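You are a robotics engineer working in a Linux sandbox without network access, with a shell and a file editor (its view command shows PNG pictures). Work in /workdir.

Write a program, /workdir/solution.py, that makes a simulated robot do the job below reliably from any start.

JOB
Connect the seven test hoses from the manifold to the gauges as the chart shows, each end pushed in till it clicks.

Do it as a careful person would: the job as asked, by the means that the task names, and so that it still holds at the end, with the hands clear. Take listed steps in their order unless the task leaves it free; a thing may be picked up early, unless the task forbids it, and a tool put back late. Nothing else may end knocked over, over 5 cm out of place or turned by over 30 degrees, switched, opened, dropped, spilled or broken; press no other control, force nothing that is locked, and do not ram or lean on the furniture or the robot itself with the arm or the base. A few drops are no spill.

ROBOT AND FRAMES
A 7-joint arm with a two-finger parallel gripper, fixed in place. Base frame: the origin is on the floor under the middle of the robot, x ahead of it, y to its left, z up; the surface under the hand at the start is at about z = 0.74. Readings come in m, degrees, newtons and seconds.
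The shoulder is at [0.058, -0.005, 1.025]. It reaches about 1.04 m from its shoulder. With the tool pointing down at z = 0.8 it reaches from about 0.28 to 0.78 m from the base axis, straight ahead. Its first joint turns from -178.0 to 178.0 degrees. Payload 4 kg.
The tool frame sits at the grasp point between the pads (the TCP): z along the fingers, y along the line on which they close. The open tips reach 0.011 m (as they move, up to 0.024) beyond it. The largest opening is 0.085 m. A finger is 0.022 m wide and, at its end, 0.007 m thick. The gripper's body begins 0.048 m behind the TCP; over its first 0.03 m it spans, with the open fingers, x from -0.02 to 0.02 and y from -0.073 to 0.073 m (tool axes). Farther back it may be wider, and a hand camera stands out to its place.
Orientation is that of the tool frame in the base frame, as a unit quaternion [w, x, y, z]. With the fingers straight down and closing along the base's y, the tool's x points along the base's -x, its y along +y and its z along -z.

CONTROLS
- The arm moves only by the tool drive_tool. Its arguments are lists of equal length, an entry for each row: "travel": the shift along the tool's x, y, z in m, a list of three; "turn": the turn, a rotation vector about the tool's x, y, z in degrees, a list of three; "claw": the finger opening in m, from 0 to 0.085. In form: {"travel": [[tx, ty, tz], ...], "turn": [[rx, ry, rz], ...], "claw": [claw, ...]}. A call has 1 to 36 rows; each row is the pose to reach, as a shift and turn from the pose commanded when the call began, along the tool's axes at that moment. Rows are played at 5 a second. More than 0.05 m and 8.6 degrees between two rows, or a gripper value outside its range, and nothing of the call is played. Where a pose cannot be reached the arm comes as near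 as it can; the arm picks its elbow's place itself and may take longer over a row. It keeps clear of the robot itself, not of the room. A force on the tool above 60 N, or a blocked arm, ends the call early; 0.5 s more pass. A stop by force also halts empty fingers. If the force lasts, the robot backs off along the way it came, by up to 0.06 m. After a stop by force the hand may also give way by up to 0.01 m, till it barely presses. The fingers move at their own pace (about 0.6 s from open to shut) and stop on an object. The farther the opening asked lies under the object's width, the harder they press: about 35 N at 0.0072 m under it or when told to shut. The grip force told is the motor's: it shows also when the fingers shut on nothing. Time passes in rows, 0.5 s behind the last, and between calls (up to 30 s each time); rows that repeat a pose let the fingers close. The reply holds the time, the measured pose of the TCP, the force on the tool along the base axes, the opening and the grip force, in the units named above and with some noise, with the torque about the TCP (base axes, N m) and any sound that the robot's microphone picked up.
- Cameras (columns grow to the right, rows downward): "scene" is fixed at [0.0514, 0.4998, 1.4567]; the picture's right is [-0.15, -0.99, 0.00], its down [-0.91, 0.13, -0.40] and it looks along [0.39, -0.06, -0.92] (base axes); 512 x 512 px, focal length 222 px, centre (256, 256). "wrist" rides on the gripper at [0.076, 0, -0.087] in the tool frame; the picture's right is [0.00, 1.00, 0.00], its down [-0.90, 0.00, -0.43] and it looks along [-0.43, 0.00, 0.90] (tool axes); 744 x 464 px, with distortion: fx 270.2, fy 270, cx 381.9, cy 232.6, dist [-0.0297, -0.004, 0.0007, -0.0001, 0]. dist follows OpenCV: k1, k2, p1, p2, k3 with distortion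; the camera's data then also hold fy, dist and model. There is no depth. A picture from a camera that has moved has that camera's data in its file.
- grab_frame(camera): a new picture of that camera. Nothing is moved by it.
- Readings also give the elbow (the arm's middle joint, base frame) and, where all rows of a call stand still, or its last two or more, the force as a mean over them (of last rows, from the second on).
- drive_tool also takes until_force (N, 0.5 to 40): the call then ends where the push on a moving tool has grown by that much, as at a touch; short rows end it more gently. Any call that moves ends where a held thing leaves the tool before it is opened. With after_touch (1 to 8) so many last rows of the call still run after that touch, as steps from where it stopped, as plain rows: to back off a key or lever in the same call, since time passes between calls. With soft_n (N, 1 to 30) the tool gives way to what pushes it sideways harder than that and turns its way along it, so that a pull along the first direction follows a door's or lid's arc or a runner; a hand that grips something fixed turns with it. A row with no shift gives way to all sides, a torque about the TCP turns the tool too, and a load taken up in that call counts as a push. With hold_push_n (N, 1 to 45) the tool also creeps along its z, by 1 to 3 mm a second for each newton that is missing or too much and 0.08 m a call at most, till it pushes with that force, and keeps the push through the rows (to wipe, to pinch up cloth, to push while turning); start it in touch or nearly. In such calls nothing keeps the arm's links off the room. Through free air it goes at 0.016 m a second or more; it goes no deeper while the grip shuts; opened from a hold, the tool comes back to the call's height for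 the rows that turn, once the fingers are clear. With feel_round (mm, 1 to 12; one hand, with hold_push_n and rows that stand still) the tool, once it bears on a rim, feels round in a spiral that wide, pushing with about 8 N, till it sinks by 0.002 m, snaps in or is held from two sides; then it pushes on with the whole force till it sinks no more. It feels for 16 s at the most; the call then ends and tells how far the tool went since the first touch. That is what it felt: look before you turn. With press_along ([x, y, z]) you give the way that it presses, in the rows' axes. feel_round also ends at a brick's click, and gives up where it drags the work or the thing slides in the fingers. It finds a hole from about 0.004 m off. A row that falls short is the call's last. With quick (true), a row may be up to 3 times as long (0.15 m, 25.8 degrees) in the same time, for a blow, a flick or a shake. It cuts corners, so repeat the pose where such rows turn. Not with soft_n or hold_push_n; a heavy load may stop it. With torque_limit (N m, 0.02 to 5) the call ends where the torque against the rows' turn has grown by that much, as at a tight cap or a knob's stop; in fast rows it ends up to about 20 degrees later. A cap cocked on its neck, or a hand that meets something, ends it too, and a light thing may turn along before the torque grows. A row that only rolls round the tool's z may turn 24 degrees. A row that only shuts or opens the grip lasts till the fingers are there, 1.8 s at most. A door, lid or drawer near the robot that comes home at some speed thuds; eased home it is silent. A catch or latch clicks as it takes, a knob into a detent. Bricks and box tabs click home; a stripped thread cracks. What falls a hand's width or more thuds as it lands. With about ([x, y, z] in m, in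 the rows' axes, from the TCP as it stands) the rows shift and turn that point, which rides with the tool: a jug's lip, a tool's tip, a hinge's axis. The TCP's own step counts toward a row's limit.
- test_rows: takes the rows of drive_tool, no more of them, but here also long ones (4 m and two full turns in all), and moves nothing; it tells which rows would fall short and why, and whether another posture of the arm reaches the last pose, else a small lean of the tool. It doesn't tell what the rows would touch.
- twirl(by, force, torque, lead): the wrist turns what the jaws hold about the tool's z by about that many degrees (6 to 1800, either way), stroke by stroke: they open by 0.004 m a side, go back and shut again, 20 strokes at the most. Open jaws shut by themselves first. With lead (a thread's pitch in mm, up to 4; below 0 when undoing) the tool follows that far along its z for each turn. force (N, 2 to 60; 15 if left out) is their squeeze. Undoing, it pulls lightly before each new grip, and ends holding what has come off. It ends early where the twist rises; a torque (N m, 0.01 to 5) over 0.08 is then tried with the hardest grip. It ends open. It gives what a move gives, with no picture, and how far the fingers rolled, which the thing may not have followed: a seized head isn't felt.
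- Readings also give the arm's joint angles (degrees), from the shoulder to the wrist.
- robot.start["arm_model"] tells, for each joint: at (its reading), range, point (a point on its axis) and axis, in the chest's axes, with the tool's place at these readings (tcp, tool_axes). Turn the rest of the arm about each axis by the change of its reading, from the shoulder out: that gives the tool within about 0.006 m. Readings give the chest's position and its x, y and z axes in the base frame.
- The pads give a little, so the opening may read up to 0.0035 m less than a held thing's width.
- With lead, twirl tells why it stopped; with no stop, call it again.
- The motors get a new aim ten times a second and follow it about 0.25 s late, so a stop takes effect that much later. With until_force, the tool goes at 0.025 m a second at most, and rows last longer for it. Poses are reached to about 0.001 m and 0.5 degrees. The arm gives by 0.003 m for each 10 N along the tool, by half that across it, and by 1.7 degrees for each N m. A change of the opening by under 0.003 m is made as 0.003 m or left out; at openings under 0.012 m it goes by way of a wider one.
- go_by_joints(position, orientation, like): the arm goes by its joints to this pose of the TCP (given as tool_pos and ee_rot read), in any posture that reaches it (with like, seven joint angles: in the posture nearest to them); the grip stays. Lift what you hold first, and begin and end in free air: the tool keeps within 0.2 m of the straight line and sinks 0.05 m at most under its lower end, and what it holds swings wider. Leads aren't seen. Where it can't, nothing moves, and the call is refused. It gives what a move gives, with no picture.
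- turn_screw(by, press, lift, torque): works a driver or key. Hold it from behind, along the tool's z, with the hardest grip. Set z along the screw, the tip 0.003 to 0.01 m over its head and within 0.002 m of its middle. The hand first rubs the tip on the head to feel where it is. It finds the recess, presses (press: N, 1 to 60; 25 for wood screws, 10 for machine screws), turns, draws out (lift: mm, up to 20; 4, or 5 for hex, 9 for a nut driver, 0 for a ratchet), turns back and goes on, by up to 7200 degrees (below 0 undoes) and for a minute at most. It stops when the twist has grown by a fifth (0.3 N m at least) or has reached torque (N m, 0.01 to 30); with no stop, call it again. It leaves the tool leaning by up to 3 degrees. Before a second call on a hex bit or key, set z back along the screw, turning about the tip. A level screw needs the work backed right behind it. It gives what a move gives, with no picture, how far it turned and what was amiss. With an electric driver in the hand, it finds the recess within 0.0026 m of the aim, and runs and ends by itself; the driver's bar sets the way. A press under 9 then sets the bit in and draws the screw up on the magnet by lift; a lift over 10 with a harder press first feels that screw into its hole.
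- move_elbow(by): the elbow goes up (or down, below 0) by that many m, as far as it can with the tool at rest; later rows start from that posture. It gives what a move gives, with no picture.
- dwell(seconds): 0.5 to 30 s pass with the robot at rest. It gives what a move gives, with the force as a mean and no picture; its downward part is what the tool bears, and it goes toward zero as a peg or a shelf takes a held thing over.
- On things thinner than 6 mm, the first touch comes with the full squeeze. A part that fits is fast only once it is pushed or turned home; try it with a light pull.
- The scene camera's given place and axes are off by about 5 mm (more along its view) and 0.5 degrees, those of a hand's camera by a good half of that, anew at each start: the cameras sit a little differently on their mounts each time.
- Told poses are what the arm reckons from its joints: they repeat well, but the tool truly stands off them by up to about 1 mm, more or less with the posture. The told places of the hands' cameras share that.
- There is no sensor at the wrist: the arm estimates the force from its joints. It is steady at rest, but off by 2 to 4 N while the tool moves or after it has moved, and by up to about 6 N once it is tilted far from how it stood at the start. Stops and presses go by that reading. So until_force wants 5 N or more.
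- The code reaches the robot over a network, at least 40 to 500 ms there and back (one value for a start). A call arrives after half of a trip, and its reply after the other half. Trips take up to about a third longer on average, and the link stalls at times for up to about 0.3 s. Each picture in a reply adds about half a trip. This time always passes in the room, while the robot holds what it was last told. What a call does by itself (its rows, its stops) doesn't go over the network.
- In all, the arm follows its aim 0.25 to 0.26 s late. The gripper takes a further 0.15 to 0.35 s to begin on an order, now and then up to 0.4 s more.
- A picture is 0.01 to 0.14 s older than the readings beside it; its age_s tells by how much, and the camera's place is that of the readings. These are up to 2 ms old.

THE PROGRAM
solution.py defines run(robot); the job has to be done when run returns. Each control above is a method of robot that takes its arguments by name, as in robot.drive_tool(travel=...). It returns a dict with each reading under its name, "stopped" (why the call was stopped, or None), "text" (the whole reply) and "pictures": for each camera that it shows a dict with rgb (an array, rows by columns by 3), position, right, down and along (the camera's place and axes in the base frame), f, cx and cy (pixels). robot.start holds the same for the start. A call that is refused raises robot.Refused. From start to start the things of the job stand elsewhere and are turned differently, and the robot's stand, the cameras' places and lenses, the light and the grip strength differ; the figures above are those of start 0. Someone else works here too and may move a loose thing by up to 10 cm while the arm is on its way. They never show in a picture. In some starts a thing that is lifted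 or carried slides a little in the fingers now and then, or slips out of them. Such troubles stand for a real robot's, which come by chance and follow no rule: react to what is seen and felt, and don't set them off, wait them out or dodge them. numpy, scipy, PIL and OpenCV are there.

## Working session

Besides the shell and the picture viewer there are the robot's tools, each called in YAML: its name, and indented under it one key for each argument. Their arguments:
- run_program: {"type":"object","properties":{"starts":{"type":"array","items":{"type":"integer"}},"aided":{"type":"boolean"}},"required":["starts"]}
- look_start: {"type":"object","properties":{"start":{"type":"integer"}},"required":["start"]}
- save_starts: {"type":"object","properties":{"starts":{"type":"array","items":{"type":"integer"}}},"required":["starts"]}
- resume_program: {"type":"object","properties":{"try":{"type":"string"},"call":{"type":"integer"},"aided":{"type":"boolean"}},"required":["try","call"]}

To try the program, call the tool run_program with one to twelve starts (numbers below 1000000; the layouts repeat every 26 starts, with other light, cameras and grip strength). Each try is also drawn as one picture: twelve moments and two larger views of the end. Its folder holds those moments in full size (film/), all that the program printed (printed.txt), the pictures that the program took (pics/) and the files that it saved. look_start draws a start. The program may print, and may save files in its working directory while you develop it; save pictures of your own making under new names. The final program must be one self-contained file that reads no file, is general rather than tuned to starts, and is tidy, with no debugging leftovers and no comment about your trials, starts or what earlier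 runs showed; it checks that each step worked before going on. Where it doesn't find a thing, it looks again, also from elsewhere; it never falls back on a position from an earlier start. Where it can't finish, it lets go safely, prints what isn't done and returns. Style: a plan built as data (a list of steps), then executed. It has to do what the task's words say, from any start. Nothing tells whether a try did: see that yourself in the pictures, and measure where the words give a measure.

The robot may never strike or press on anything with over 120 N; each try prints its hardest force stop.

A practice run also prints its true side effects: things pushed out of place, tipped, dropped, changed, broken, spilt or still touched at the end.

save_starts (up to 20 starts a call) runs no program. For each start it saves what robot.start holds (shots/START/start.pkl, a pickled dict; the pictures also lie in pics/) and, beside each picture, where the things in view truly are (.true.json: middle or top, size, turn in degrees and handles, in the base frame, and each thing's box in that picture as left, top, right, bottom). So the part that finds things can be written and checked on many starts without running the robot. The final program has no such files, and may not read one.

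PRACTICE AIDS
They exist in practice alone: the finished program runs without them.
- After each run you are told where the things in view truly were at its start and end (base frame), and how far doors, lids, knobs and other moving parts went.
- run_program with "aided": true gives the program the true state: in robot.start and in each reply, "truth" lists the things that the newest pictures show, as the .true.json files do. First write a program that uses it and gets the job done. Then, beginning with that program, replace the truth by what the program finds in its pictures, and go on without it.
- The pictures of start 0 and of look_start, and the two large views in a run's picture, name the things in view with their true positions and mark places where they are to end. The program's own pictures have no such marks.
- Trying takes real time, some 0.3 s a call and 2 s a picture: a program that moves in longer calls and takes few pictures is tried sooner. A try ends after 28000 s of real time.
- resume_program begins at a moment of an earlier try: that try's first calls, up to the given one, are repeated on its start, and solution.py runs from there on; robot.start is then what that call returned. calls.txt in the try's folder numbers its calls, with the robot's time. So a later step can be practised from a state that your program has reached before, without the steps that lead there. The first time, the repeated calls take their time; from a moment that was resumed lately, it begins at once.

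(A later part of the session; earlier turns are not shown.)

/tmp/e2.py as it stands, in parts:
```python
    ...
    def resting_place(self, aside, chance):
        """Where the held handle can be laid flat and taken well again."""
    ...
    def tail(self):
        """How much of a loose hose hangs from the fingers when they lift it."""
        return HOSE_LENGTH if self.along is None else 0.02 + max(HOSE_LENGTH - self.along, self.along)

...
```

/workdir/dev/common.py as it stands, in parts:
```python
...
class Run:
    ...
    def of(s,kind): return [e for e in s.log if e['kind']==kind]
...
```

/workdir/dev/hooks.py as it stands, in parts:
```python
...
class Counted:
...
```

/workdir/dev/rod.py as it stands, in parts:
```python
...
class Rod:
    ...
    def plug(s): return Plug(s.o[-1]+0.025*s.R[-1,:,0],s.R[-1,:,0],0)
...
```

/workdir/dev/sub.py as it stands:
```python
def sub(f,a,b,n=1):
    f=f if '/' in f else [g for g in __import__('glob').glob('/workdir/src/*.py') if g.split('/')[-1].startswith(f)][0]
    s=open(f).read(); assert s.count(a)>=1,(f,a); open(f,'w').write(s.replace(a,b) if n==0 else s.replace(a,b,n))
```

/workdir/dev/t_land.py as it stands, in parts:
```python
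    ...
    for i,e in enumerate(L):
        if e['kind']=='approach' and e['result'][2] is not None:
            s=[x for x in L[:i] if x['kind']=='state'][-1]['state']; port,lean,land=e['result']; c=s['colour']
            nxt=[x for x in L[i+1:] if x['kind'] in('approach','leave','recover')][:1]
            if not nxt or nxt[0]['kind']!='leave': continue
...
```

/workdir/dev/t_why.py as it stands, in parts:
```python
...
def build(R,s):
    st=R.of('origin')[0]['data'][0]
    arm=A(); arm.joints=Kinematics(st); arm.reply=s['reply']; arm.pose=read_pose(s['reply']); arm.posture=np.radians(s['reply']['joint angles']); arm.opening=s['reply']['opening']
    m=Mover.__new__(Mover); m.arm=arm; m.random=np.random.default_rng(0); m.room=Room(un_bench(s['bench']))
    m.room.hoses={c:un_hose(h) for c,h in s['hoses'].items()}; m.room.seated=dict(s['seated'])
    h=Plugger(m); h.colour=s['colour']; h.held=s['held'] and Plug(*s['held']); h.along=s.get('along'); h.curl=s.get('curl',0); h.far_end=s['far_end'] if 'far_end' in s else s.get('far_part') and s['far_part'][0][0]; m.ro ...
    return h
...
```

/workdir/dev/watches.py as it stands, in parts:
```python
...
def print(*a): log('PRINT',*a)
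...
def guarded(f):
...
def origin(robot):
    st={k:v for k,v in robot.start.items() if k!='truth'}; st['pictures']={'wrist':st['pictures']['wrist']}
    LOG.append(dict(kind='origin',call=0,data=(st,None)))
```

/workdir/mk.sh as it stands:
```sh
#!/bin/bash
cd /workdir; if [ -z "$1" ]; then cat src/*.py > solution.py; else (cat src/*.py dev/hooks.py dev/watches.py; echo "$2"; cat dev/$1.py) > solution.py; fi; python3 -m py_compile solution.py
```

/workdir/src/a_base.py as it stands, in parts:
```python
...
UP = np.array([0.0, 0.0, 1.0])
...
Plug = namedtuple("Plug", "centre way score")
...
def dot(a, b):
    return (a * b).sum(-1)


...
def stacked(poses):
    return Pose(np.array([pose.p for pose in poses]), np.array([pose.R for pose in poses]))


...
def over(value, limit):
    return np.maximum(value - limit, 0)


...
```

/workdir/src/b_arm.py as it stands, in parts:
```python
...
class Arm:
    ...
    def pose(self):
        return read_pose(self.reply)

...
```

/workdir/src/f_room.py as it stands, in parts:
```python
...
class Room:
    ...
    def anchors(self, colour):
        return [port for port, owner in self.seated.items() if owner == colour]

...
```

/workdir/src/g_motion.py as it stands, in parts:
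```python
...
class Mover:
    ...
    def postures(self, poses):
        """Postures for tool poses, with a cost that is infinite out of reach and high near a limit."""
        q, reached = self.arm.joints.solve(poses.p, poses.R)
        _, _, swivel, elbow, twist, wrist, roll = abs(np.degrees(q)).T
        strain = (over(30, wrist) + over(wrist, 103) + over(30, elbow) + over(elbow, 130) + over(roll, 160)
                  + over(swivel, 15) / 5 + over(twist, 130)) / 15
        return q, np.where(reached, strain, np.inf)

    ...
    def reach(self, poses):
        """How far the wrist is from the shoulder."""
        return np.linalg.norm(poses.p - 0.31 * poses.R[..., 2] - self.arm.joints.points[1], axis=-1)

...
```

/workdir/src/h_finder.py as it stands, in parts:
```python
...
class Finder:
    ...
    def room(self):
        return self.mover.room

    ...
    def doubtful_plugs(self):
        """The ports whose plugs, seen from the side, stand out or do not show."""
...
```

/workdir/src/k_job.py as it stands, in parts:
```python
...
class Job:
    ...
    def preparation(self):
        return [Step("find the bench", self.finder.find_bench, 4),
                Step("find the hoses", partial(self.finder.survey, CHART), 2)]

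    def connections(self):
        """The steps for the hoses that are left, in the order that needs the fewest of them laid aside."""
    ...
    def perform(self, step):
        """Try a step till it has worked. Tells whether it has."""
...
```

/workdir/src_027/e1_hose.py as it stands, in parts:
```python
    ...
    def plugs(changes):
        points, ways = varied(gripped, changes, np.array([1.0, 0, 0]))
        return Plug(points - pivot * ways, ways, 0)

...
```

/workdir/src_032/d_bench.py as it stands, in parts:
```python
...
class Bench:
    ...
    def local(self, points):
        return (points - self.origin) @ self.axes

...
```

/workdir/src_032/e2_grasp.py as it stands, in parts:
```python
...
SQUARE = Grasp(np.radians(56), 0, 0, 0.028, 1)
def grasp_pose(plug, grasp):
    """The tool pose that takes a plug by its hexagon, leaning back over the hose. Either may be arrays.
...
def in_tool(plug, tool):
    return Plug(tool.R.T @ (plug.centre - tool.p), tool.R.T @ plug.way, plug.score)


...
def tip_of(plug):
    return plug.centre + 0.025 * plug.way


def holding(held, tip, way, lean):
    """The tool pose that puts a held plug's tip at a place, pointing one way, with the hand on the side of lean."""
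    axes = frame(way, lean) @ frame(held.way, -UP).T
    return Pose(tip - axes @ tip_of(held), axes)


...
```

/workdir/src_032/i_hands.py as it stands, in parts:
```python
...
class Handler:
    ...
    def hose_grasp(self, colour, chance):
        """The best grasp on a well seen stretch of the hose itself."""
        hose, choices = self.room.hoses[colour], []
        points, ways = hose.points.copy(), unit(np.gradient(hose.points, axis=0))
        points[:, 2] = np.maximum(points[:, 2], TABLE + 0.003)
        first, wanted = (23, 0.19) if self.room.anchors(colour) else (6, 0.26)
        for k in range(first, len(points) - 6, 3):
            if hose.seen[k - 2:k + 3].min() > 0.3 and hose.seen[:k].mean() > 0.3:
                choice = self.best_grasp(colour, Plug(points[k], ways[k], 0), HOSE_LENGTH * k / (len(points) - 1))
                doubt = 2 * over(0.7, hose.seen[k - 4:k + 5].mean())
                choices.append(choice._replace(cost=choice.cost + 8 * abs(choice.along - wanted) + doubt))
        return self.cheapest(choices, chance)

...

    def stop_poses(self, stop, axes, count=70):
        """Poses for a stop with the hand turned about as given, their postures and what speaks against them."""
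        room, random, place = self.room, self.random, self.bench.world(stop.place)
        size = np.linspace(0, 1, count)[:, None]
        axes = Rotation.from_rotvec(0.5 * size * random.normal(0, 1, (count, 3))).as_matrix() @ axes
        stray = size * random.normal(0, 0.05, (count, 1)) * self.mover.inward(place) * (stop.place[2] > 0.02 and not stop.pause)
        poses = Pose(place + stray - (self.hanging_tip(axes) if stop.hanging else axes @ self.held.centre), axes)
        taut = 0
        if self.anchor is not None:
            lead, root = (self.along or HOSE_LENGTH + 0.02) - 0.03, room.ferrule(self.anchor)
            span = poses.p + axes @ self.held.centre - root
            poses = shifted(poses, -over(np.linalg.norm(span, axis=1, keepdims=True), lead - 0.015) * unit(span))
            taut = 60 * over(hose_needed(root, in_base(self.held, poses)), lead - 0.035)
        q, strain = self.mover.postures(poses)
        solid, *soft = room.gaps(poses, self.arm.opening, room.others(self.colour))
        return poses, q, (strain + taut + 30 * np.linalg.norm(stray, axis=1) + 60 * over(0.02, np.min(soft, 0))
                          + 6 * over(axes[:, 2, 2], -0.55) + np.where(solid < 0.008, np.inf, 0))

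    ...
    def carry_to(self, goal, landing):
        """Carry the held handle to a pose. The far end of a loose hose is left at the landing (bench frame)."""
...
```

```bash
cd /workdir && export OMP_NUM_THREADS=1 OPENBLAS_NUM_THREADS=1; cat > /tmp/e5.py <<'E'
exec(open('dev/sub.py').read())
sub('i',"return cost + 0.3 * (1 - dot(bends, ways)) + np.where(barred, np.inf, 0)","return cost + 0.3 * (1 - dot(bends, ways)) + 50 * over(-0.095, y) + np.where(barred, np.inf, 0)")
E
python3 /tmp/e5.py; cat > dev/t_g17.py <<'E'
exec(open('/workdir/dev/t_why.py').read().split("if __name__")[0])
R=Run('032_start17')
for call in (960,966,972,978):
    e=[e for e in R.of('state') if e['call']==call and e['at']=='plug_grasp'][0]
    h=build(R,e['state']); b=h.bench; t=time.time()
    c=h.hose_grasp('green',0); print(call,'%.1fs'%(time.time()-t),c.cost,c.along,(b.local(c.handle.centre)*1000).round(),np.hypot(*c.handle.centre[:2]),np.degrees(c.grasp[:2]),c.grasp[2:])
    if np.isfinite(c.cost):
        P=grasp_pose(c.handle,c.grasp); print('  q',np.degrees(h.mover.postures(stacked([P]))[0]).round())
        h.arm.pose=P; h.arm.posture=h.mover.postures(stacked([P]))[0][0]; h.colour='green'; h.held=in_tool(c.handle,P); h.along=c.along; h.far_end=h.room.hoses['green'].points[0]
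        t=time.time(); pl=h.resting_place(False,0); print('  rest %.1fs'%(time.time()-t),(b.local(pl.centre)*1000).round(),(pl.way@b.axes).round(2))
        def glide(p,q,f): print('     ',(b.local(p.p)*1000).round(),np.degrees(q).round()); return False
        h.arm.glide=glide; h.arm.opening=0.003
        h.carry_to(holding(h.held, tip_of(pl) + 0.03 * UP, pl.way, UP), b.local(pl.centre - 0.7 * h.tail() * pl.way))
E
python3 dev/t_g17.py
```

```text
960 0.9s 3.7153839650984626 0.18 [-386.  155.    3.] 1.008061665897697 [-55.   0.] (np.float64(-0.0037), np.float64(0.045), np.int64(-1))
  q [[-46.  82.  -1.  35. -21.   9.  24.]]
  rest 0.8s [240. -30.   7.] [-0.97 -0.26  0.  ]
      [-374.  -61.  124.] [-33.  57.   0.  58.   6.  29. -30.]
      [-247.  -80.  194.] [-37.  42.   0.  71.   6.  41. -38.]
      [-249.  -82.  260.] [-32.  42.  -0.  60.  20.  58. -59.]
      [-88. -77. 260.] [-42.  37.  -0.  64.  14.  75. -73.]
      [ 71. -78. 259.] [-47.  31.  -0.  79.  27.  78. -90.]
      [231. -80. 258.] [ -56.   28.   -0.   93.   39.   77. -106.]
      [364.   5. 247.] [ -71.   35.    0.   89.   51.   72. -117.]
      [362.   5. 201.] [ -69.   43.    0.   89.   55.   74. -126.]
      [281. -17. 123.] [ -60.   52.    0.   88.   52.   75. -138.]
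      [227. -34.  58.] [ -53.   59.    0.   89.   53.   71. -148.]
966 0.6s 3.8288615725760695 0.162 [-390.  158.    3.] 1.0122719929416177 [55.  0.] (np.float64(-0.0037), np.float64(0.045), np.int64(1))
  q [[-45.  83.  -0.  33.  -5.  10.   5.]]
  rest 0.8s [240. 210.   7.] [-0.5   0.87  0.  ]
      [-384.  -52.  121.] [-39.  63.   1.  43. -18.  45.  13.]
      [-227.  -73.  184.] [-56.  46.  -0.  74. -50.  51.  31.]
      [-232.  -75.  250.] [-56.  37.  -1.  88. -69.  39.  84.]
      [-62. -91. 252.] [-70.  23.  -1. 107. -66.  40. 101.]
      [ 90. -77. 250.] [-91.  18.  -1. 122. -78.  44. 102.]
      [247. -88. 251.] [-110.    9.   -1.  130.  -77.   40.  118.]
      [314.  80. 240.] [-111.   28.   -1.  111.  -93.   37.  133.]
      [314.  81. 195.] [-111.   33.   -2.  113. -100.   36.  141.]
      [274. 151. 121.] [-104.   47.   -3.  103. -114.   36.  148.]
      [247. 198.  58.] [-100.   57.   -3.   94. -120.   34.  151.]
972 0.6s 3.7949893403188826 0.162 [-388.  157.    3.] 1.010312398799117 [55.  0.] (np.float64(-0.0037), np.float64(0.045), np.int64(1))
  q [[-43.  83.  -0.  33.  26.  10. -29.]]
  rest 0.8s [240. 210.   7.] [-0.5   0.87  0.  ]
      [-376.  -65.  121.] [-29.  58.   0.  60.  29.  29. -45.]
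      [-239.  -88.  188.] [-31.  40.   0.  80.  31.  35. -34.]
      [-234.  -83.  253.] [-38.  33.  -0.  81.   6.  32. -16.]
      [-77. -78. 253.] [-56.  22.  -0.  98. -21.  32.  21.]
      [ 85. -81. 253.] [-77.  11.  -1. 116. -43.  29.  60.]
      [244. -88. 253.] [-103.    7.   -1.  124.  -53.   35.   94.]
      [314.  82. 241.] [-109.   27.   -1.  107.  -80.   35.  115.]
      [315.  81. 195.] [-112.   34.   -2.  111.  -94.   39.  132.]
      [275. 151. 121.] [-105.   48.   -2.  102. -110.   38.  146.]
      [247. 198.  58.] [-100.   57.   -3.   94. -120.   34.  151.]
978 0.6s 3.514774699279117 0.18 [-386.  156.    3.] 1.0081944980842072 [-55.   0.] (np.float64(-0.0037), np.float64(0.045), np.int64(-1))
  q [[-48.  83.   2.  32. -52.  16.  56.]]
  rest 0.7s [240. -30.   7.] [-0.97 -0.26  0.  ]
      [-376.  -56.  123.] [-40.  58.  -0.  61. -30.  26.  20.]
      [-248.  -77.  194.] [-42.  43.   0.  69.  -9.  44. -18.]
      [-250.  -79.  260.] [-36.  44.  -0.  54.   7.  63. -44.]
      [-88. -73. 259.] [-46.  40.   0.  57.   6.  81. -63.]
      [ 71. -75. 259.] [-50.  34.  -0.  73.  22.  83. -82.]
      [230. -77. 257.] [ -56.   32.   -0.   87.   38.   84. -102.]
      [363.   5. 247.] [ -71.   39.    0.   84.   50.   78. -120.]
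      [362.   5. 201.] [ -69.   43.    0.   89.   55.   74. -126.]
      [281. -17. 123.] [ -60.   52.    0.   88.   52.   75. -138.]
      [227. -34.  58.] [ -53.   59.    0.   89.   53.   71. -148.]
```

```bash
cd /workdir && export OMP_NUM_THREADS=1 OPENBLAS_NUM_THREADS=1; cat > /tmp/e6.py <<'E'
exec(open('dev/sub.py').read())
sub('i','''        first, wanted = (23, 0.19) if self.room.anchors(colour) else (6, 0.26)
''','''        first, wanted = (23, 0.19) if self.room.anchors(colour) else (6, 0.26)
        ways[:0 if self.room.anchors(colour) else len(ways) // 2] *= -1
''')
sub('i','''        lines = plugs.centre[:, None] + np.linspace(0.02, -0.7 * self.tail(), 12)[:, None] * plugs.way[:, None]
''','''        ahead = 0.02 if self.along is None else 0.07
        lines = plugs.centre[:, None] + np.linspace(ahead, -self.laid_length(), 12)[:, None] * plugs.way[:, None]
''')
sub('i','''        cost += 2 * np.linalg.norm(plugs.centre - arm.pose.p''','''        taken = plugs if self.along is None else Plug(plugs.centre - self.laid_length() * plugs.way, -plugs.way, 1)
        cost += 2 * np.linalg.norm(plugs.centre - arm.pose.p''')
sub('i','reach(grasp_pose(plugs, SQUARE))','reach(grasp_pose(taken, SQUARE))')
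sub('i','self.taking_costs(Plug(plugs.centre[best], plugs.way[best], 1))','self.taking_costs(Plug(taken.centre[best], taken.way[best], 1))')
sub('i','plug.centre - 0.7 * self.tail() * plug.way','plug.centre - self.laid_length() * plug.way')
sub('i','''    def stop_poses(''','''    def laid_length(self):
        return 0.7 * self.tail()

    def stop_poses(''')
sub('dev/t_land.py',"e['kind']=='approach' and e['result'][2] is not None","e['kind']=='first_port'")
sub('dev/t_land.py',"in('approach','leave','recover')","in('first_port','leave','recover')")
E
python3 /tmp/e6.py; python3 dev/t_g17.py | grep -v "^      "; for r in "016_start0 016_start6" "016_start12 016_start18" "016_start20 016_start23" "016_start25 015_start2"; do for n in $r; do (python3 dev/fake.py $n 2>&1 | tail -2; grep -hE "PRINT|PICS" /tmp/fake$n/log.txt | sort | uniq -c) > /tmp/o_$n & done; wait; done; tail /tmp/o_01*
```

```text
960 0.7s 3.7153839650984626 0.18 [-386.  155.    3.] 1.008061665897697 [-55.   0.] (np.float64(-0.0037), np.float64(0.045), np.int64(-1))
  q [[-46.  82.  -1.  35. -21.   9.  24.]]
  rest 0.8s [270.  60.   7.] [-0.71 -0.71  0.  ]
966 0.6s 3.8288615725760695 0.162 [-390.  158.    3.] 1.0122719929416177 [-55.   0.] (np.float64(-0.0037), np.float64(0.045), np.int64(-1))
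  q [[-45.  83.  -0.  33.  -5.  10.   5.]]
  rest 0.8s [270.  60.   7.] [-0.71 -0.71  0.  ]
972 0.6s 3.7949893403188826 0.162 [-388.  157.    3.] 1.010312398799117 [-55.   0.] (np.float64(-0.0037), np.float64(0.045), np.int64(-1))
  q [[-43.  83.  -0.  33.  26.  10. -29.]]
  rest 0.8s [270.  60.   7.] [-0.71 -0.71  0.  ]
978 0.7s 3.514774699279117 0.18 [-386.  156.    3.] 1.0081944980842072 [-55.   0.] (np.float64(-0.0037), np.float64(0.045), np.int64(-1))
  q [[-48.  83.   2.  32. -52.  16.  56.]]
  rest 1.0s [270.  60.   7.] [-0.71 -0.71  0.  ]
==> /tmp/o_015_start2 <==
seated 14 t 1640.9 calls 648
      1 PICS 6

==> /tmp/o_016_start0 <==
seated 14 t 1644.1 calls 646
      1 PICS 6

==> /tmp/o_016_start12 <==
seated 14 t 1760.0 calls 686
      1 PICS 6

==> /tmp/o_016_start18 <==
seated 14 t 1681.7 calls 668
      1 PICS 6

==> /tmp/o_016_start20 <==
seated 14 t 1637.0 calls 636
      1 PICS 6

==> /tmp/o_016_start23 <==
seated 14 t 1770.7 calls 685
      1 PICS 6

==> /tmp/o_016_start25 <==
seated 14 t 1465.2 calls 595
      1 PICS 6

==> /tmp/o_016_start6 <==
seated 14 t 1814.3 calls 699
      1 PICS 6
```

```bash
cd /workdir && cat > dev/short.py <<'E'
def run(robot):
    origin(robot)
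    def go():
        j=Job(Counted(robot))
        for st in j.preparation(): j.perform(st)
        plan=j.connections()
        for st in plan[:3*HOSES]:
            if j.arm.robot.time<TSTOP: j.perform(st)
        if j.room.seated: j.finder.doubtful_plugs()
    guarded(go)
E
./mk.sh short "HOSES=2;TSTOP=520"
```

```text
(no output)
```

run_program:
  starts: [1,3,4,6,7,9,10,13,15,16,19,23]
  aided: true

```text
start 1: the program ran to its end; ended at 374 s after 148 calls; force stops 0; side effects: none; picture: runs/033_start1/film.png
truly, at the start (base frame, m): red test hose middle [0.438, 0.192, 0.743]; red hose plug middle [0.341, 0.226, 0.747], turned 163.0 degrees; red hose plug middle [0.379, 0.238, 0.747], turned 51.0 degrees; blue test hose middle [0.067, 0.56, 0.743]; blue hose plug middle [0.15, 0.492, 0.747], turned 152.0 degrees; blue hose plug middle [0.169, 0.527, 0.747], turned 160.0 degrees; yellow test hose middle [0.714, 0.259, 0.743]; yellow hose plug middle [0.64, 0.338, 0.747], turned 126.0 degrees; yellow hose plug middle [0.674, 0.359, 0.747], turned 122.0 degrees; green test hose middle [0.14, 0.733, 0.743]; green hose plug middle [0.237, 0.684, 0.747], turned 167.0 degrees; green hose plug middle [0.248, 0.722, 0.747], turned 162.0 degrees; white test hose middle [0.49, 0.072, 0.743]; white hose plug middle [0.41, 0.144, 0.747], turned 131.0 degrees; white hose plug middle [0.442, 0.168, 0.747], turned 117.0 degrees; orange test hose middle [0.041, 0.682, 0.743]
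truly, at the end (base frame, m): red test hose middle [0.438, 0.192, 0.743]; red hose plug middle [0.341, 0.226, 0.747], turned 139.0 degrees; red hose plug middle [0.379, 0.238, 0.747], turned 87.0 degrees; blue test hose middle [0.067, 0.56, 0.743]; blue hose plug middle [0.15, 0.492, 0.747], turned 152.0 degrees; blue hose plug middle [0.169, 0.527, 0.747], turned 160.0 degrees; yellow test hose middle [0.714, 0.259, 0.743]; yellow hose plug middle [0.64, 0.338, 0.747], turned 126.0 degrees; yellow hose plug middle [0.674, 0.359, 0.747], turned 122.0 degrees; green test hose middle [0.14, 0.733, 0.743]; green hose plug middle [0.237, 0.684, 0.747], turned 167.0 degrees; green hose plug middle [0.248, 0.722, 0.747], turned 162.0 degrees; white test hose middle [0.434, 0.422, 0.876]; white hose plug middle [0.357, 0.378, 0.795], turned -54.0 degrees; white hose plug middle [0.513, 0.406, 0.795], turned -14.0 degrees; orange test hose middle [0.041, 0.682, 0.743]
EXC TypeError: <lambda>() got an unexpected keyword argument 'wiggles'
seated 2 t 373.7 calls 148

start 3: the program ran to its end; ended at 358 s after 143 calls; force stops 0; side effects: none; picture: runs/033_start3/film.png
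truly, at the start (base frame, m): red test hose middle [0.553, 0.101, 0.743]; red hose plug middle [0.467, 0.167, 0.747], turned 128.0 degrees; red hose plug middle [0.497, 0.194, 0.747], turned 122.0 degrees; blue test hose middle [0.079, 0.504, 0.743]; blue hose plug middle [0.129, 0.408, 0.747], turned 129.0 degrees; blue hose plug middle [0.16, 0.433, 0.747], turned 137.0 degrees; yellow test hose middle [0.696, 0.218, 0.746]; yellow hose plug middle [0.643, 0.309, 0.747], turned 87.0 degrees; yellow hose plug middle [0.676, 0.326, 0.747], turned 146.0 degrees; green test hose middle [0.233, 0.695, 0.743]; green hose plug middle [0.314, 0.623, 0.747], turned 153.0 degrees; green hose plug middle [0.335, 0.658, 0.747], turned 148.0 degrees; white test hose middle [0.471, 0.069, 0.743]; white hose plug middle [0.377, 0.12, 0.747], turned 147.0 degrees; white hose plug middle [0.402, 0.151, 0.747], turned 137.0 degrees; orange test hose middle [0.168, 0.588, 0.743]
truly, at the end (base frame, m): red test hose middle [0.553, 0.101, 0.743]; red hose plug middle [0.466, 0.166, 0.747], turned 124.0 degrees; red hose plug middle [0.497, 0.194, 0.747], turned 132.0 degrees; blue test hose middle [0.079, 0.504, 0.743]; yellow test hose middle [0.696, 0.218, 0.746]; yellow hose plug middle [0.643, 0.309, 0.747], turned 87.0 degrees; yellow hose plug middle [0.676, 0.326, 0.747], turned 146.0 degrees; green test hose middle [0.233, 0.695, 0.743]; green hose plug middle [0.314, 0.623, 0.747], turned 153.0 degrees; green hose plug middle [0.335, 0.658, 0.747], turned 148.0 degrees; white test hose middle [0.435, 0.374, 0.853]; white hose plug middle [0.513, 0.336, 0.795], turned 134.0 degrees; white hose plug middle [0.357, 0.308, 0.795], turned -4.0 degrees; orange test hose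 middle [0.168, 0.588, 0.743]; orange hose plug middle [0.251, 0.52, 0.747], turned 154.0 degrees; orange hose plug middle [0.271, 0.555, 0.747], turned 154.0 degrees
EXC TypeError: <lambda>() got an unexpected keyword argument 'wiggles'
seated 2 t 358.3 calls 143

start 4: the program ran to its end; ended at 415 s after 161 calls; force stops 0; side effects: none; picture: runs/033_start4/film.png
truly, at the start (base frame, m): red test hose middle [0.538, 0.251, 0.747]; red hose plug middle [0.47, 0.324, 0.747], turned 39.0 degrees; red hose plug middle [0.498, 0.353, 0.747], turned 119.0 degrees; blue test hose middle [0.007, 0.619, 0.743]; blue hose plug middle [0.05, 0.52, 0.747], turned 125.0 degrees; blue hose plug middle [0.083, 0.543, 0.747], turned -171.0 degrees; yellow test hose middle [0.724, 0.342, 0.743]; yellow hose plug middle [0.618, 0.363, 0.747], turned 162.0 degrees; yellow hose plug middle [0.633, 0.4, 0.747], turned 158.0 degrees; green test hose middle [0.214, 0.754, 0.743]; green hose plug middle [0.276, 0.665, 0.747], turned 139.0 degrees; green hose plug middle [0.304, 0.694, 0.747], turned 134.0 degrees; white test hose middle [0.529, 0.121, 0.743]; white hose plug middle [0.422, 0.132, 0.747], turned 168.0 degrees; white hose plug middle [0.433, 0.171, 0.747], turned 162.0 degrees; orange test hose middle [0.119, 0.528, 0.743]
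truly, at the end (base frame, m): red test hose middle [0.537, 0.251, 0.747]; red hose plug middle [0.47, 0.324, 0.747], turned 55.0 degrees; red hose plug middle [0.497, 0.353, 0.747], turned 115.0 degrees; yellow test hose middle [0.374, 0.503, 0.839]; yellow hose plug middle [0.293, 0.442, 0.795], turned 133.0 degrees; yellow hose plug middle [0.449, 0.47, 0.795], turned -44.0 degrees; green test hose middle [0.214, 0.754, 0.743]; green hose plug middle [0.276, 0.665, 0.747], turned 139.0 degrees; green hose plug middle [0.304, 0.694, 0.747], turned 134.0 degrees; white test hose middle [0.529, 0.122, 0.743]; white hose plug middle [0.422, 0.132, 0.747], turned 165.0 degrees; white hose plug middle [0.433, 0.171, 0.747], turned 163.0 degrees; orange test hose middle [0.119, 0.528, 0.743]; orange hose plug middle [0.17, 0.431, 0.747], turned 120.0 degrees; orange hose plug middle [0.191, 0.464, 0.747], turned 165.0 degrees; black test hose middle [0.576, 0.185, 0.743]
EXC TypeError: <lambda>() got an unexpected keyword argument 'wiggles'
seated 2 t 415.0 calls 161

start 6: the program ran to its end; ended at 323 s after 137 calls; force stops 0; side effects: none; picture: runs/033_start6/film.png
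truly, at the start (base frame, m): red test hose middle [0.516, 0.271, 0.743]; red hose plug middle [0.411, 0.284, 0.747], turned 171.0 degrees; red hose plug middle [0.442, 0.309, 0.747], turned 86.0 degrees; blue test hose middle [0.131, 0.633, 0.743]; blue hose plug middle [0.195, 0.546, 0.747], turned 137.0 degrees; blue hose plug middle [0.222, 0.576, 0.747], turned 145.0 degrees; yellow test hose middle [0.752, 0.375, 0.743]; yellow hose plug middle [0.655, 0.423, 0.747], turned 147.0 degrees; yellow hose plug middle [0.679, 0.455, 0.747], turned 143.0 degrees; green test hose middle [0.215, 0.808, 0.745]; green hose plug middle [0.3, 0.743, 0.747], turned 94.0 degrees; green hose plug middle [0.319, 0.779, 0.747], turned 93.0 degrees; white test hose middle [0.63, 0.174, 0.743]; white hose plug middle [0.531, 0.214, 0.747], turned 151.0 degrees; white hose plug middle [0.552, 0.248, 0.747], turned 135.0 degrees; orange test hose middle [0.192, 0.769, 0.745]
truly, at the end (base frame, m): red test hose middle [0.516, 0.271, 0.743]; red hose plug middle [0.411, 0.284, 0.747], turned 171.0 degrees; red hose plug middle [0.442, 0.309, 0.747], turned 103.0 degrees; yellow test hose middle [0.752, 0.375, 0.743]; yellow hose plug middle [0.655, 0.423, 0.747], turned 147.0 degrees; white test hose middle [0.517, 0.427, 0.852]; white hose plug middle [0.428, 0.449, 0.795], turned 99.0 degrees; white hose plug middle [0.583, 0.478, 0.795], turned 43.0 degrees; black test hose middle [0.646, 0.291, 0.743]; black hose plug middle [0.547, 0.334, 0.747], turned 150.0 degrees; black hose plug middle [0.57, 0.367, 0.747], turned 144.0 degrees; hose chart middle [0.768, 0.7, 0.913], turned -49.0 degrees
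EXC TypeError: <lambda>() got an unexpected keyword argument 'wiggles'
seated 2 t 323.0 calls 137

start 7: the program ran to its end; ended at 303 s after 136 calls; force stops 0; side effects: none; picture: runs/033_start7/film.png
truly, at the start (base frame, m): red test hose middle [0.599, 0.1, 0.743]; red hose plug middle [0.556, 0.2, 0.747], turned 107.0 degrees; blue test hose middle [0.084, 0.594, 0.743]; blue hose plug middle [0.093, 0.486, 0.747], turned 111.0 degrees; blue hose plug middle [0.131, 0.498, 0.747], turned 115.0 degrees; yellow test hose middle [0.777, 0.313, 0.743]; yellow hose plug middle [0.67, 0.323, 0.747], turned 167.0 degrees; green test hose middle [0.24, 0.778, 0.743]; green hose plug middle [0.26, 0.671, 0.747], turned 115.0 degrees; green hose plug middle [0.297, 0.686, 0.747], turned 110.0 degrees; white test hose middle [0.549, 0.049, 0.743]; white hose plug middle [0.451, 0.094, 0.747], turned 151.0 degrees; white hose plug middle [0.474, 0.126, 0.747], turned 141.0 degrees; orange test hose middle [0.101, 0.672, 0.745]; orange hose plug middle [0.145, 0.574, 0.748], turned -55.0 degrees; orange hose plug middle [0.179, 0.597, 0.747], turned 59.0 degrees
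truly, at the end (base frame, m): red test hose middle [0.599, 0.1, 0.743]; red hose plug middle [0.523, 0.178, 0.747], turned 109.0 degrees; red hose plug middle [0.556, 0.2, 0.747], turned 107.0 degrees; blue test hose middle [0.084, 0.594, 0.743]; yellow test hose middle [0.777, 0.313, 0.743]; yellow hose plug middle [0.67, 0.323, 0.747], turned 167.0 degrees; white test hose middle [0.47, 0.408, 0.858]; white hose plug middle [0.548, 0.372, 0.795], turned 78.0 degrees; white hose plug middle [0.392, 0.343, 0.795], turned -4.0 degrees; orange test hose middle [0.101, 0.672, 0.745]; black test hose middle [0.585, 0.207, 0.743]; black hose plug middle [0.51, 0.287, 0.747], turned 123.0 degrees; black hose plug middle [0.546, 0.305, 0.747], turned 118.0 degrees; hose chart middle [0.614, 0.716, 0.913], turned -54.0 degrees
EXC TypeError: <lambda>() got an unexpected keyword argument 'wiggles'
seated 2 t 302.6 calls 136

start 9: the program ran to its end; ended at 976 s after 416 calls; force stops 0; side effects: none; picture: runs/033_start9/film.png
truly, at the start (base frame, m): red test hose middle [0.453, 0.135, 0.743]; red hose plug middle [0.347, 0.155, 0.747], turned 150.0 degrees; red hose plug middle [0.361, 0.192, 0.747], turned 146.0 degrees; blue test hose middle [0.17, 0.541, 0.743]; blue hose plug middle [0.255, 0.474, 0.747], turned 152.0 degrees; blue hose plug middle [0.273, 0.509, 0.747], turned 160.0 degrees; yellow test hose middle [0.739, 0.24, 0.743]; yellow hose plug middle [0.631, 0.249, 0.747], turned 168.0 degrees; yellow hose plug middle [0.642, 0.288, 0.747], turned 164.0 degrees; green test hose middle [0.168, 0.702, 0.743]; green hose plug middle [0.208, 0.601, 0.747], turned 126.0 degrees; green hose plug middle [0.241, 0.623, 0.747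], turned 121.0 degrees; white test hose middle [0.486, -0.026, 0.743]; white hose plug middle [0.44, 0.071, 0.747], turned 80.0 degrees; white hose plug middle [0.478, 0.081, 0.748], turned 105.0 degrees; orange test hose middle [0.059, 0.559, 0.743]
truly, at the end (base frame, m): red test hose middle [0.453, 0.134, 0.743]; red hose plug middle [0.347, 0.155, 0.747], turned 141.0 degrees; red hose plug middle [0.361, 0.192, 0.747], turned 146.0 degrees; blue test hose middle [0.17, 0.541, 0.743]; blue hose plug middle [0.255, 0.474, 0.747], turned 152.0 degrees; blue hose plug middle [0.273, 0.509, 0.747], turned 160.0 degrees; yellow test hose middle [0.765, 0.258, 0.743]; yellow hose plug middle [0.644, 0.286, 0.747], turned 163.0 degrees; green test hose middle [0.168, 0.702, 0.743]; green hose plug middle [0.208, 0.601, 0.747], turned 126.0 degrees; green hose plug middle [0.241, 0.623, 0.747], turned 121.0 degrees; white test hose middle [0.451, 0.287, 0.84]; white hose plug middle [0.512, 0.336, 0.795], turned -52.0 degrees; white hose plug middle [0.357, 0.308, 0.795], turned -31.0 degrees; orange test hose middle [0.059, 0.559, 0.743]; orange hose plug middle [0.126, 0.474, 0.747], turned 142.0 degrees
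EXC TypeError: <lambda>() got an unexpected keyword argument 'wiggles'
seated 2 t 976.4 calls 416

start 10: the program ran to its end; ended at 372 s after 151 calls; force stops 0; side effects: none; picture: runs/033_start10/film.png
truly, at the start (base frame, m): red test hose middle [0.423, 0.172, 0.743]; red hose plug middle [0.315, 0.171, 0.747], turned 160.0 degrees; red hose plug middle [0.321, 0.211, 0.747], turned 153.0 degrees; blue test hose middle [0.067, 0.478, 0.743]; blue hose plug middle [0.139, 0.398, 0.747], turned 141.0 degrees; blue hose plug middle [0.163, 0.43, 0.747], turned 148.0 degrees; yellow test hose middle [0.693, 0.279, 0.743]; yellow hose plug middle [0.588, 0.302, 0.747], turned 160.0 degrees; yellow hose plug middle [0.603, 0.339, 0.747], turned 157.0 degrees; green test hose middle [0.203, 0.776, 0.743]; green hose plug middle [0.258, 0.683, 0.747], turned 135.0 degrees; green hose plug middle [0.288, 0.71, 0.747], turned 130.0 degrees; white test hose middle [0.517, 0.116, 0.745]; white hose plug middle [0.424, 0.171, 0.748], turned -42.0 degrees; white hose plug middle [0.456, 0.206, 0.748], turned -46.0 degrees; orange test hose middle [0.035, 0.56, 0.743]
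truly, at the end (base frame, m): red test hose middle [0.423, 0.172, 0.743]; red hose plug middle [0.315, 0.171, 0.747], turned 169.0 degrees; red hose plug middle [0.321, 0.211, 0.747], turned 163.0 degrees; blue hose plug middle [0.139, 0.398, 0.747], turned 141.0 degrees; blue hose plug middle [0.163, 0.43, 0.747], turned 148.0 degrees; yellow test hose middle [0.693, 0.279, 0.743]; yellow hose plug middle [0.588, 0.302, 0.747], turned 160.0 degrees; green test hose middle [0.203, 0.776, 0.743]; green hose plug middle [0.258, 0.683, 0.747], turned 135.0 degrees; green hose plug middle [0.288, 0.71, 0.747], turned 130.0 degrees; white test hose middle [0.428, 0.397, 0.841]; white hose plug middle [0.321, 0.343, 0.795], turned -17.0 degrees; white hose plug middle [0.477, 0.371, 0.795], turned 70.0 degrees; orange test hose middle [0.035, 0.56, 0.743]; black test hose middle [0.668, 0.186, 0.743]; black hose plug middle [0.555, 0.169, 0.747], turned -170.0 degrees
EXC TypeError: <lambda>() got an unexpected keyword argument 'wiggles'
seated 2 t 372.3 calls 151

start 13: the program ran to its end; ended at 311 s after 133 calls; force stops 0; side effects: none; picture: runs/033_start13/film.png
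truly, at the start (base frame, m): red test hose middle [0.572, 0.091, 0.743]; red hose plug middle [0.477, 0.142, 0.747], turned 137.0 degrees; red hose plug middle [0.503, 0.173, 0.747], turned 131.0 degrees; blue test hose middle [0.101, 0.501, 0.743]; blue hose plug middle [0.139, 0.4, 0.747], turned 122.0 degrees; blue hose plug middle [0.173, 0.421, 0.747], turned 130.0 degrees; yellow test hose middle [0.706, 0.177, 0.743]; yellow hose plug middle [0.637, 0.26, 0.747], turned 123.0 degrees; yellow hose plug middle [0.672, 0.28, 0.747], turned 119.0 degrees; green test hose middle [0.254, 0.714, 0.743]; green hose plug middle [0.265, 0.606, 0.747], turned 110.0 degrees; green hose plug middle [0.303, 0.618, 0.747], turned 105.0 degrees; white test hose middle [0.4, 0.101, 0.743]; white hose plug middle [0.338, 0.188, 0.747], turned 120.0 degrees; white hose plug middle [0.374, 0.205, 0.747], turned 111.0 degrees; orange test hose middle [0.13, 0.595, 0.743]
truly, at the end (base frame, m): red test hose middle [0.572, 0.091, 0.743]; red hose plug middle [0.477, 0.142, 0.747], turned 137.0 degrees; red hose plug middle [0.503, 0.173, 0.747], turned 131.0 degrees; blue test hose middle [0.101, 0.501, 0.743]; blue hose plug middle [0.139, 0.4, 0.747], turned 122.0 degrees; blue hose plug middle [0.173, 0.421, 0.747], turned 130.0 degrees; yellow test hose middle [0.706, 0.177, 0.743]; yellow hose plug middle [0.637, 0.26, 0.747], turned 123.0 degrees; yellow hose plug middle [0.672, 0.28, 0.747], turned 119.0 degrees; green test hose middle [0.254, 0.714, 0.743]; green hose plug middle [0.265, 0.606, 0.747], turned 110.0 degrees; green hose plug middle [0.303, 0.618, 0.747], turned 105.0 degrees; white test hose middle [0.4, 0.101, 0.743]; white hose plug middle [0.338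, 0.188, 0.747], turned 120.0 degrees; white hose plug middle [0.374, 0.205, 0.747], turned 111.0 degrees; orange test hose middle [0.13, 0.595, 0.743]
EXC TypeError: <lambda>() got an unexpected keyword argument 'wiggles'
seated 2 t 311.1 calls 133

start 15: the program ran to its end; ended at 308 s after 129 calls; force stops 0; side effects: none; picture: runs/033_start15/film.png
truly, at the start (base frame, m): red test hose middle [0.479, -0.219, 0.743]; red hose plug middle [0.518, -0.119, 0.747], turned 35.0 degrees; red hose plug middle [0.553, -0.14, 0.747], turned 35.0 degrees; blue test hose middle [0.612, 0.289, 0.743]; blue hose plug middle [0.537, 0.211, 0.747], turned 57.0 degrees; blue hose plug middle [0.571, 0.19, 0.747], turned 65.0 degrees; yellow test hose middle [0.84, -0.327, 0.743]; yellow hose plug middle [0.819, -0.221, 0.747], turned 94.0 degrees; yellow hose plug middle [0.859, -0.22, 0.747], turned 90.0 degrees; green test hose middle [0.75, 0.378, 0.746]; green hose plug middle [0.761, 0.272, 0.747], turned -85.0 degrees; green hose plug middle [0.797, 0.286, 0.748], turned -58.0 degrees; white test hose middle [0.57, -0.316, 0.743]; white hose plug middle [0.528, -0.219, 0.747], turned 104.0 degrees; white hose plug middle [0.563, -0.208, 0.747], turned 104.0 degrees; orange test hose middle [0.699, 0.299, 0.743]
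truly, at the end (base frame, m): red test hose middle [0.479, -0.219, 0.743]; red hose plug middle [0.518, -0.119, 0.747], turned 36.0 degrees; red hose plug middle [0.552, -0.14, 0.747], turned 31.0 degrees; blue test hose middle [0.612, 0.289, 0.743]; blue hose plug middle [0.537, 0.211, 0.747], turned 57.0 degrees; blue hose plug middle [0.571, 0.19, 0.747], turned 65.0 degrees; yellow test hose middle [0.84, -0.327, 0.743]; yellow hose plug middle [0.819, -0.221, 0.747], turned 94.0 degrees; yellow hose plug middle [0.859, -0.22, 0.747], turned 90.0 degrees; green test hose middle [0.75, 0.378, 0.746]; green hose plug middle [0.761, 0.272, 0.747], turned -85.0 degrees; green hose plug middle [0.797, 0.286, 0.748], turned -58.0 degrees; white test hose middle [0.722, -0.042, 0.836]; white hose plug middle [0.75, -0.125, 0.795], turned 113.0 degrees; white hose plug middle [0.62, -0.035, 0.795], turned -48.0 degrees; orange test hose middle [0.699, 0.299, 0.743]
EXC TypeError: <lambda>() got an unexpected keyword argument 'wiggles'
seated 2 t 308.3 calls 129

start 16: the program ran to its end; ended at 349 s after 145 calls; force stops 0; side effects: none; picture: runs/033_start16/film.png
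truly, at the start (base frame, m): red test hose middle [0.167, -0.338, 0.743]; red hose plug middle [0.265, -0.292, 0.747], turned 12.0 degrees; red hose plug middle [0.275, -0.331, 0.747], turned -43.0 degrees; blue test hose middle [0.54, -0.028, 0.743]; blue hose plug middle [0.473, -0.112, 0.747], turned 63.0 degrees; blue hose plug middle [0.509, -0.131, 0.747], turned 70.0 degrees; yellow test hose middle [0.296, -0.673, 0.743]; yellow hose plug middle [0.372, -0.596, 0.747], turned 38.0 degrees; yellow hose plug middle [0.395, -0.629, 0.747], turned 34.0 degrees; green test hose middle [0.858, -0.243, 0.743]; green hose plug middle [0.751, -0.264, 0.747], turned 25.0 degrees; green hose plug middle [0.766, -0.301, 0.747], turned 20.0 degrees; white test hose middle [0.112, -0.448, 0.743]; white hose plug middle [0.193, -0.377, 0.747], turned 37.0 degrees; white hose plug middle [0.213, -0.411, 0.747], turned 28.0 degrees; orange test hose middle [0.685, -0.121, 0.743]
truly, at the end (base frame, m): red test hose middle [0.167, -0.338, 0.743]; red hose plug middle [0.265, -0.292, 0.747], turned 12.0 degrees; red hose plug middle [0.275, -0.331, 0.747], turned -42.0 degrees; blue test hose middle [0.54, -0.028, 0.743]; blue hose plug middle [0.473, -0.112, 0.747], turned 63.0 degrees; blue hose plug middle [0.509, -0.131, 0.747], turned 70.0 degrees; yellow test hose middle [0.296, -0.673, 0.743]; yellow hose plug middle [0.372, -0.596, 0.747], turned 38.0 degrees; yellow hose plug middle [0.395, -0.629, 0.747], turned 34.0 degrees; green test hose middle [0.858, -0.243, 0.743]; green hose plug middle [0.751, -0.264, 0.747], turned 25.0 degrees; white test hose middle [0.478, -0.399, 0.836]; white hose plug middle [0.442, -0.477, 0.795], turned 63.0 degrees;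 white hose plug middle [0.414, -0.322, 0.795], turned -90.0 degrees; orange test hose middle [0.685, -0.121, 0.743]; orange hose plug middle [0.645, -0.221, 0.747], turned 81.0 degrees
EXC TypeError: <lambda>() got an unexpected keyword argument 'wiggles'
seated 2 t 349.3 calls 145

start 19: the program ran to its end; ended at 372 s after 151 calls; force stops 0; side effects: none; picture: runs/033_start19/film.png
truly, at the start (base frame, m): red test hose middle [0.595, 0.228, 0.743]; red hose plug middle [0.496, 0.272, 0.747], turned 142.0 degrees; red hose plug middle [0.519, 0.305, 0.747], turned 136.0 degrees; blue test hose middle [-0.038, 0.623, 0.743]; blue hose plug middle [0.057, 0.573, 0.747], turned 165.0 degrees; blue hose plug middle [0.069, 0.611, 0.747], turned -146.0 degrees; yellow test hose middle [0.719, 0.424, 0.743]; yellow hose plug middle [0.627, 0.48, 0.747], turned 142.0 degrees; yellow hose plug middle [0.653, 0.51, 0.747], turned 138.0 degrees; green test hose middle [0.184, 0.763, 0.743]; green hose plug middle [0.273, 0.701, 0.747], turned 159.0 degrees; green hose plug middle [0.289, 0.738, 0.748], turned 156.0 degrees; white test hose middle [0.477, 0.177, 0.743]; white hose plug middle [0.391, 0.241, 0.747], turned 138.0 degrees; white hose plug middle [0.42, 0.269, 0.747], turned 129.0 degrees; orange test hose middle [0.09, 0.733, 0.743]
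truly, at the end (base frame, m): red test hose middle [0.595, 0.228, 0.743]; red hose plug middle [0.496, 0.272, 0.747], turned 142.0 degrees; red hose plug middle [0.519, 0.305, 0.747], turned 136.0 degrees; blue test hose middle [-0.038, 0.623, 0.743]; blue hose plug middle [0.057, 0.573, 0.747], turned 165.0 degrees; blue hose plug middle [0.069, 0.611, 0.747], turned -146.0 degrees; yellow test hose middle [0.719, 0.424, 0.743]; yellow hose plug middle [0.627, 0.48, 0.747], turned 142.0 degrees; yellow hose plug middle [0.653, 0.51, 0.747], turned 138.0 degrees; green test hose middle [0.184, 0.763, 0.743]; green hose plug middle [0.273, 0.701, 0.747], turned 159.0 degrees; green hose plug middle [0.289, 0.738, 0.748], turned 156.0 degrees; white test hose middle [0.442, 0.434, 0.864]; white hose plug middle [0.357, 0.449, 0.795], turned 111.0 degrees; white hose plug middle [0.512, 0.478, 0.795], turned 43.0 degrees; orange test hose middle [0.09, 0.733, 0.743]
EXC TypeError: <lambda>() got an unexpected keyword argument 'wiggles'
seated 2 t 372.1 calls 151

start 23: the program ran to its end; ended at 407 s after 151 calls; force stops 0; side effects: none; picture: runs/033_start23/film.png
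truly, at the start (base frame, m): red test hose middle [0.547, 0.182, 0.743]; red hose plug middle [0.443, 0.216, 0.747], turned 148.0 degrees; red hose plug middle [0.465, 0.25, 0.747], turned 146.0 degrees; blue test hose middle [0.13, 0.571, 0.743]; blue hose plug middle [0.175, 0.473, 0.747], turned 126.0 degrees; blue hose plug middle [0.208, 0.497, 0.747], turned 157.0 degrees; yellow test hose middle [0.806, 0.276, 0.743]; yellow hose plug middle [0.706, 0.317, 0.747], turned 150.0 degrees; yellow hose plug middle [0.728, 0.35, 0.747], turned 147.0 degrees; green test hose middle [0.339, 0.708, 0.743]; green hose plug middle [0.356, 0.601, 0.747], turned 113.0 degrees; green hose plug middle [0.394, 0.615, 0.747], turned 109.0 degrees; white test hose middle [0.61, 0.021, 0.743]; white hose plug middle [0.543, 0.105, 0.747], turned 124.0 degrees; white hose plug middle [0.578, 0.124, 0.747], turned 103.0 degrees; orange test hose middle [0.22, 0.526, 0.752]
truly, at the end (base frame, m): red test hose middle [0.548, 0.179, 0.743]; red hose plug middle [0.443, 0.206, 0.747], turned 126.0 degrees; red hose plug middle [0.464, 0.25, 0.747], turned 144.0 degrees; blue test hose middle [0.13, 0.571, 0.743]; yellow test hose middle [0.806, 0.276, 0.743]; yellow hose plug middle [0.706, 0.317, 0.747], turned 150.0 degrees; yellow hose plug middle [0.728, 0.35, 0.747], turned 147.0 degrees; green test hose middle [0.339, 0.708, 0.743]; green hose plug middle [0.356, 0.601, 0.747], turned 113.0 degrees; green hose plug middle [0.394, 0.615, 0.747], turned 109.0 degrees; white test hose middle [0.574, 0.368, 0.84]; white hose plug middle [0.463, 0.343, 0.795], turned 162.0 degrees; white hose plug middle [0.619, 0.371, 0.795], turned 46.0 degrees; orange test hose middle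 [0.22, 0.526, 0.752]; black test hose middle [0.712, 0.184, 0.743]; black hose plug middle [0.632, 0.257, 0.747], turned 140.0 degrees
EXC TypeError: <lambda>() got an unexpected keyword argument 'wiggles'
seated 2 t 406.6 calls 151
```

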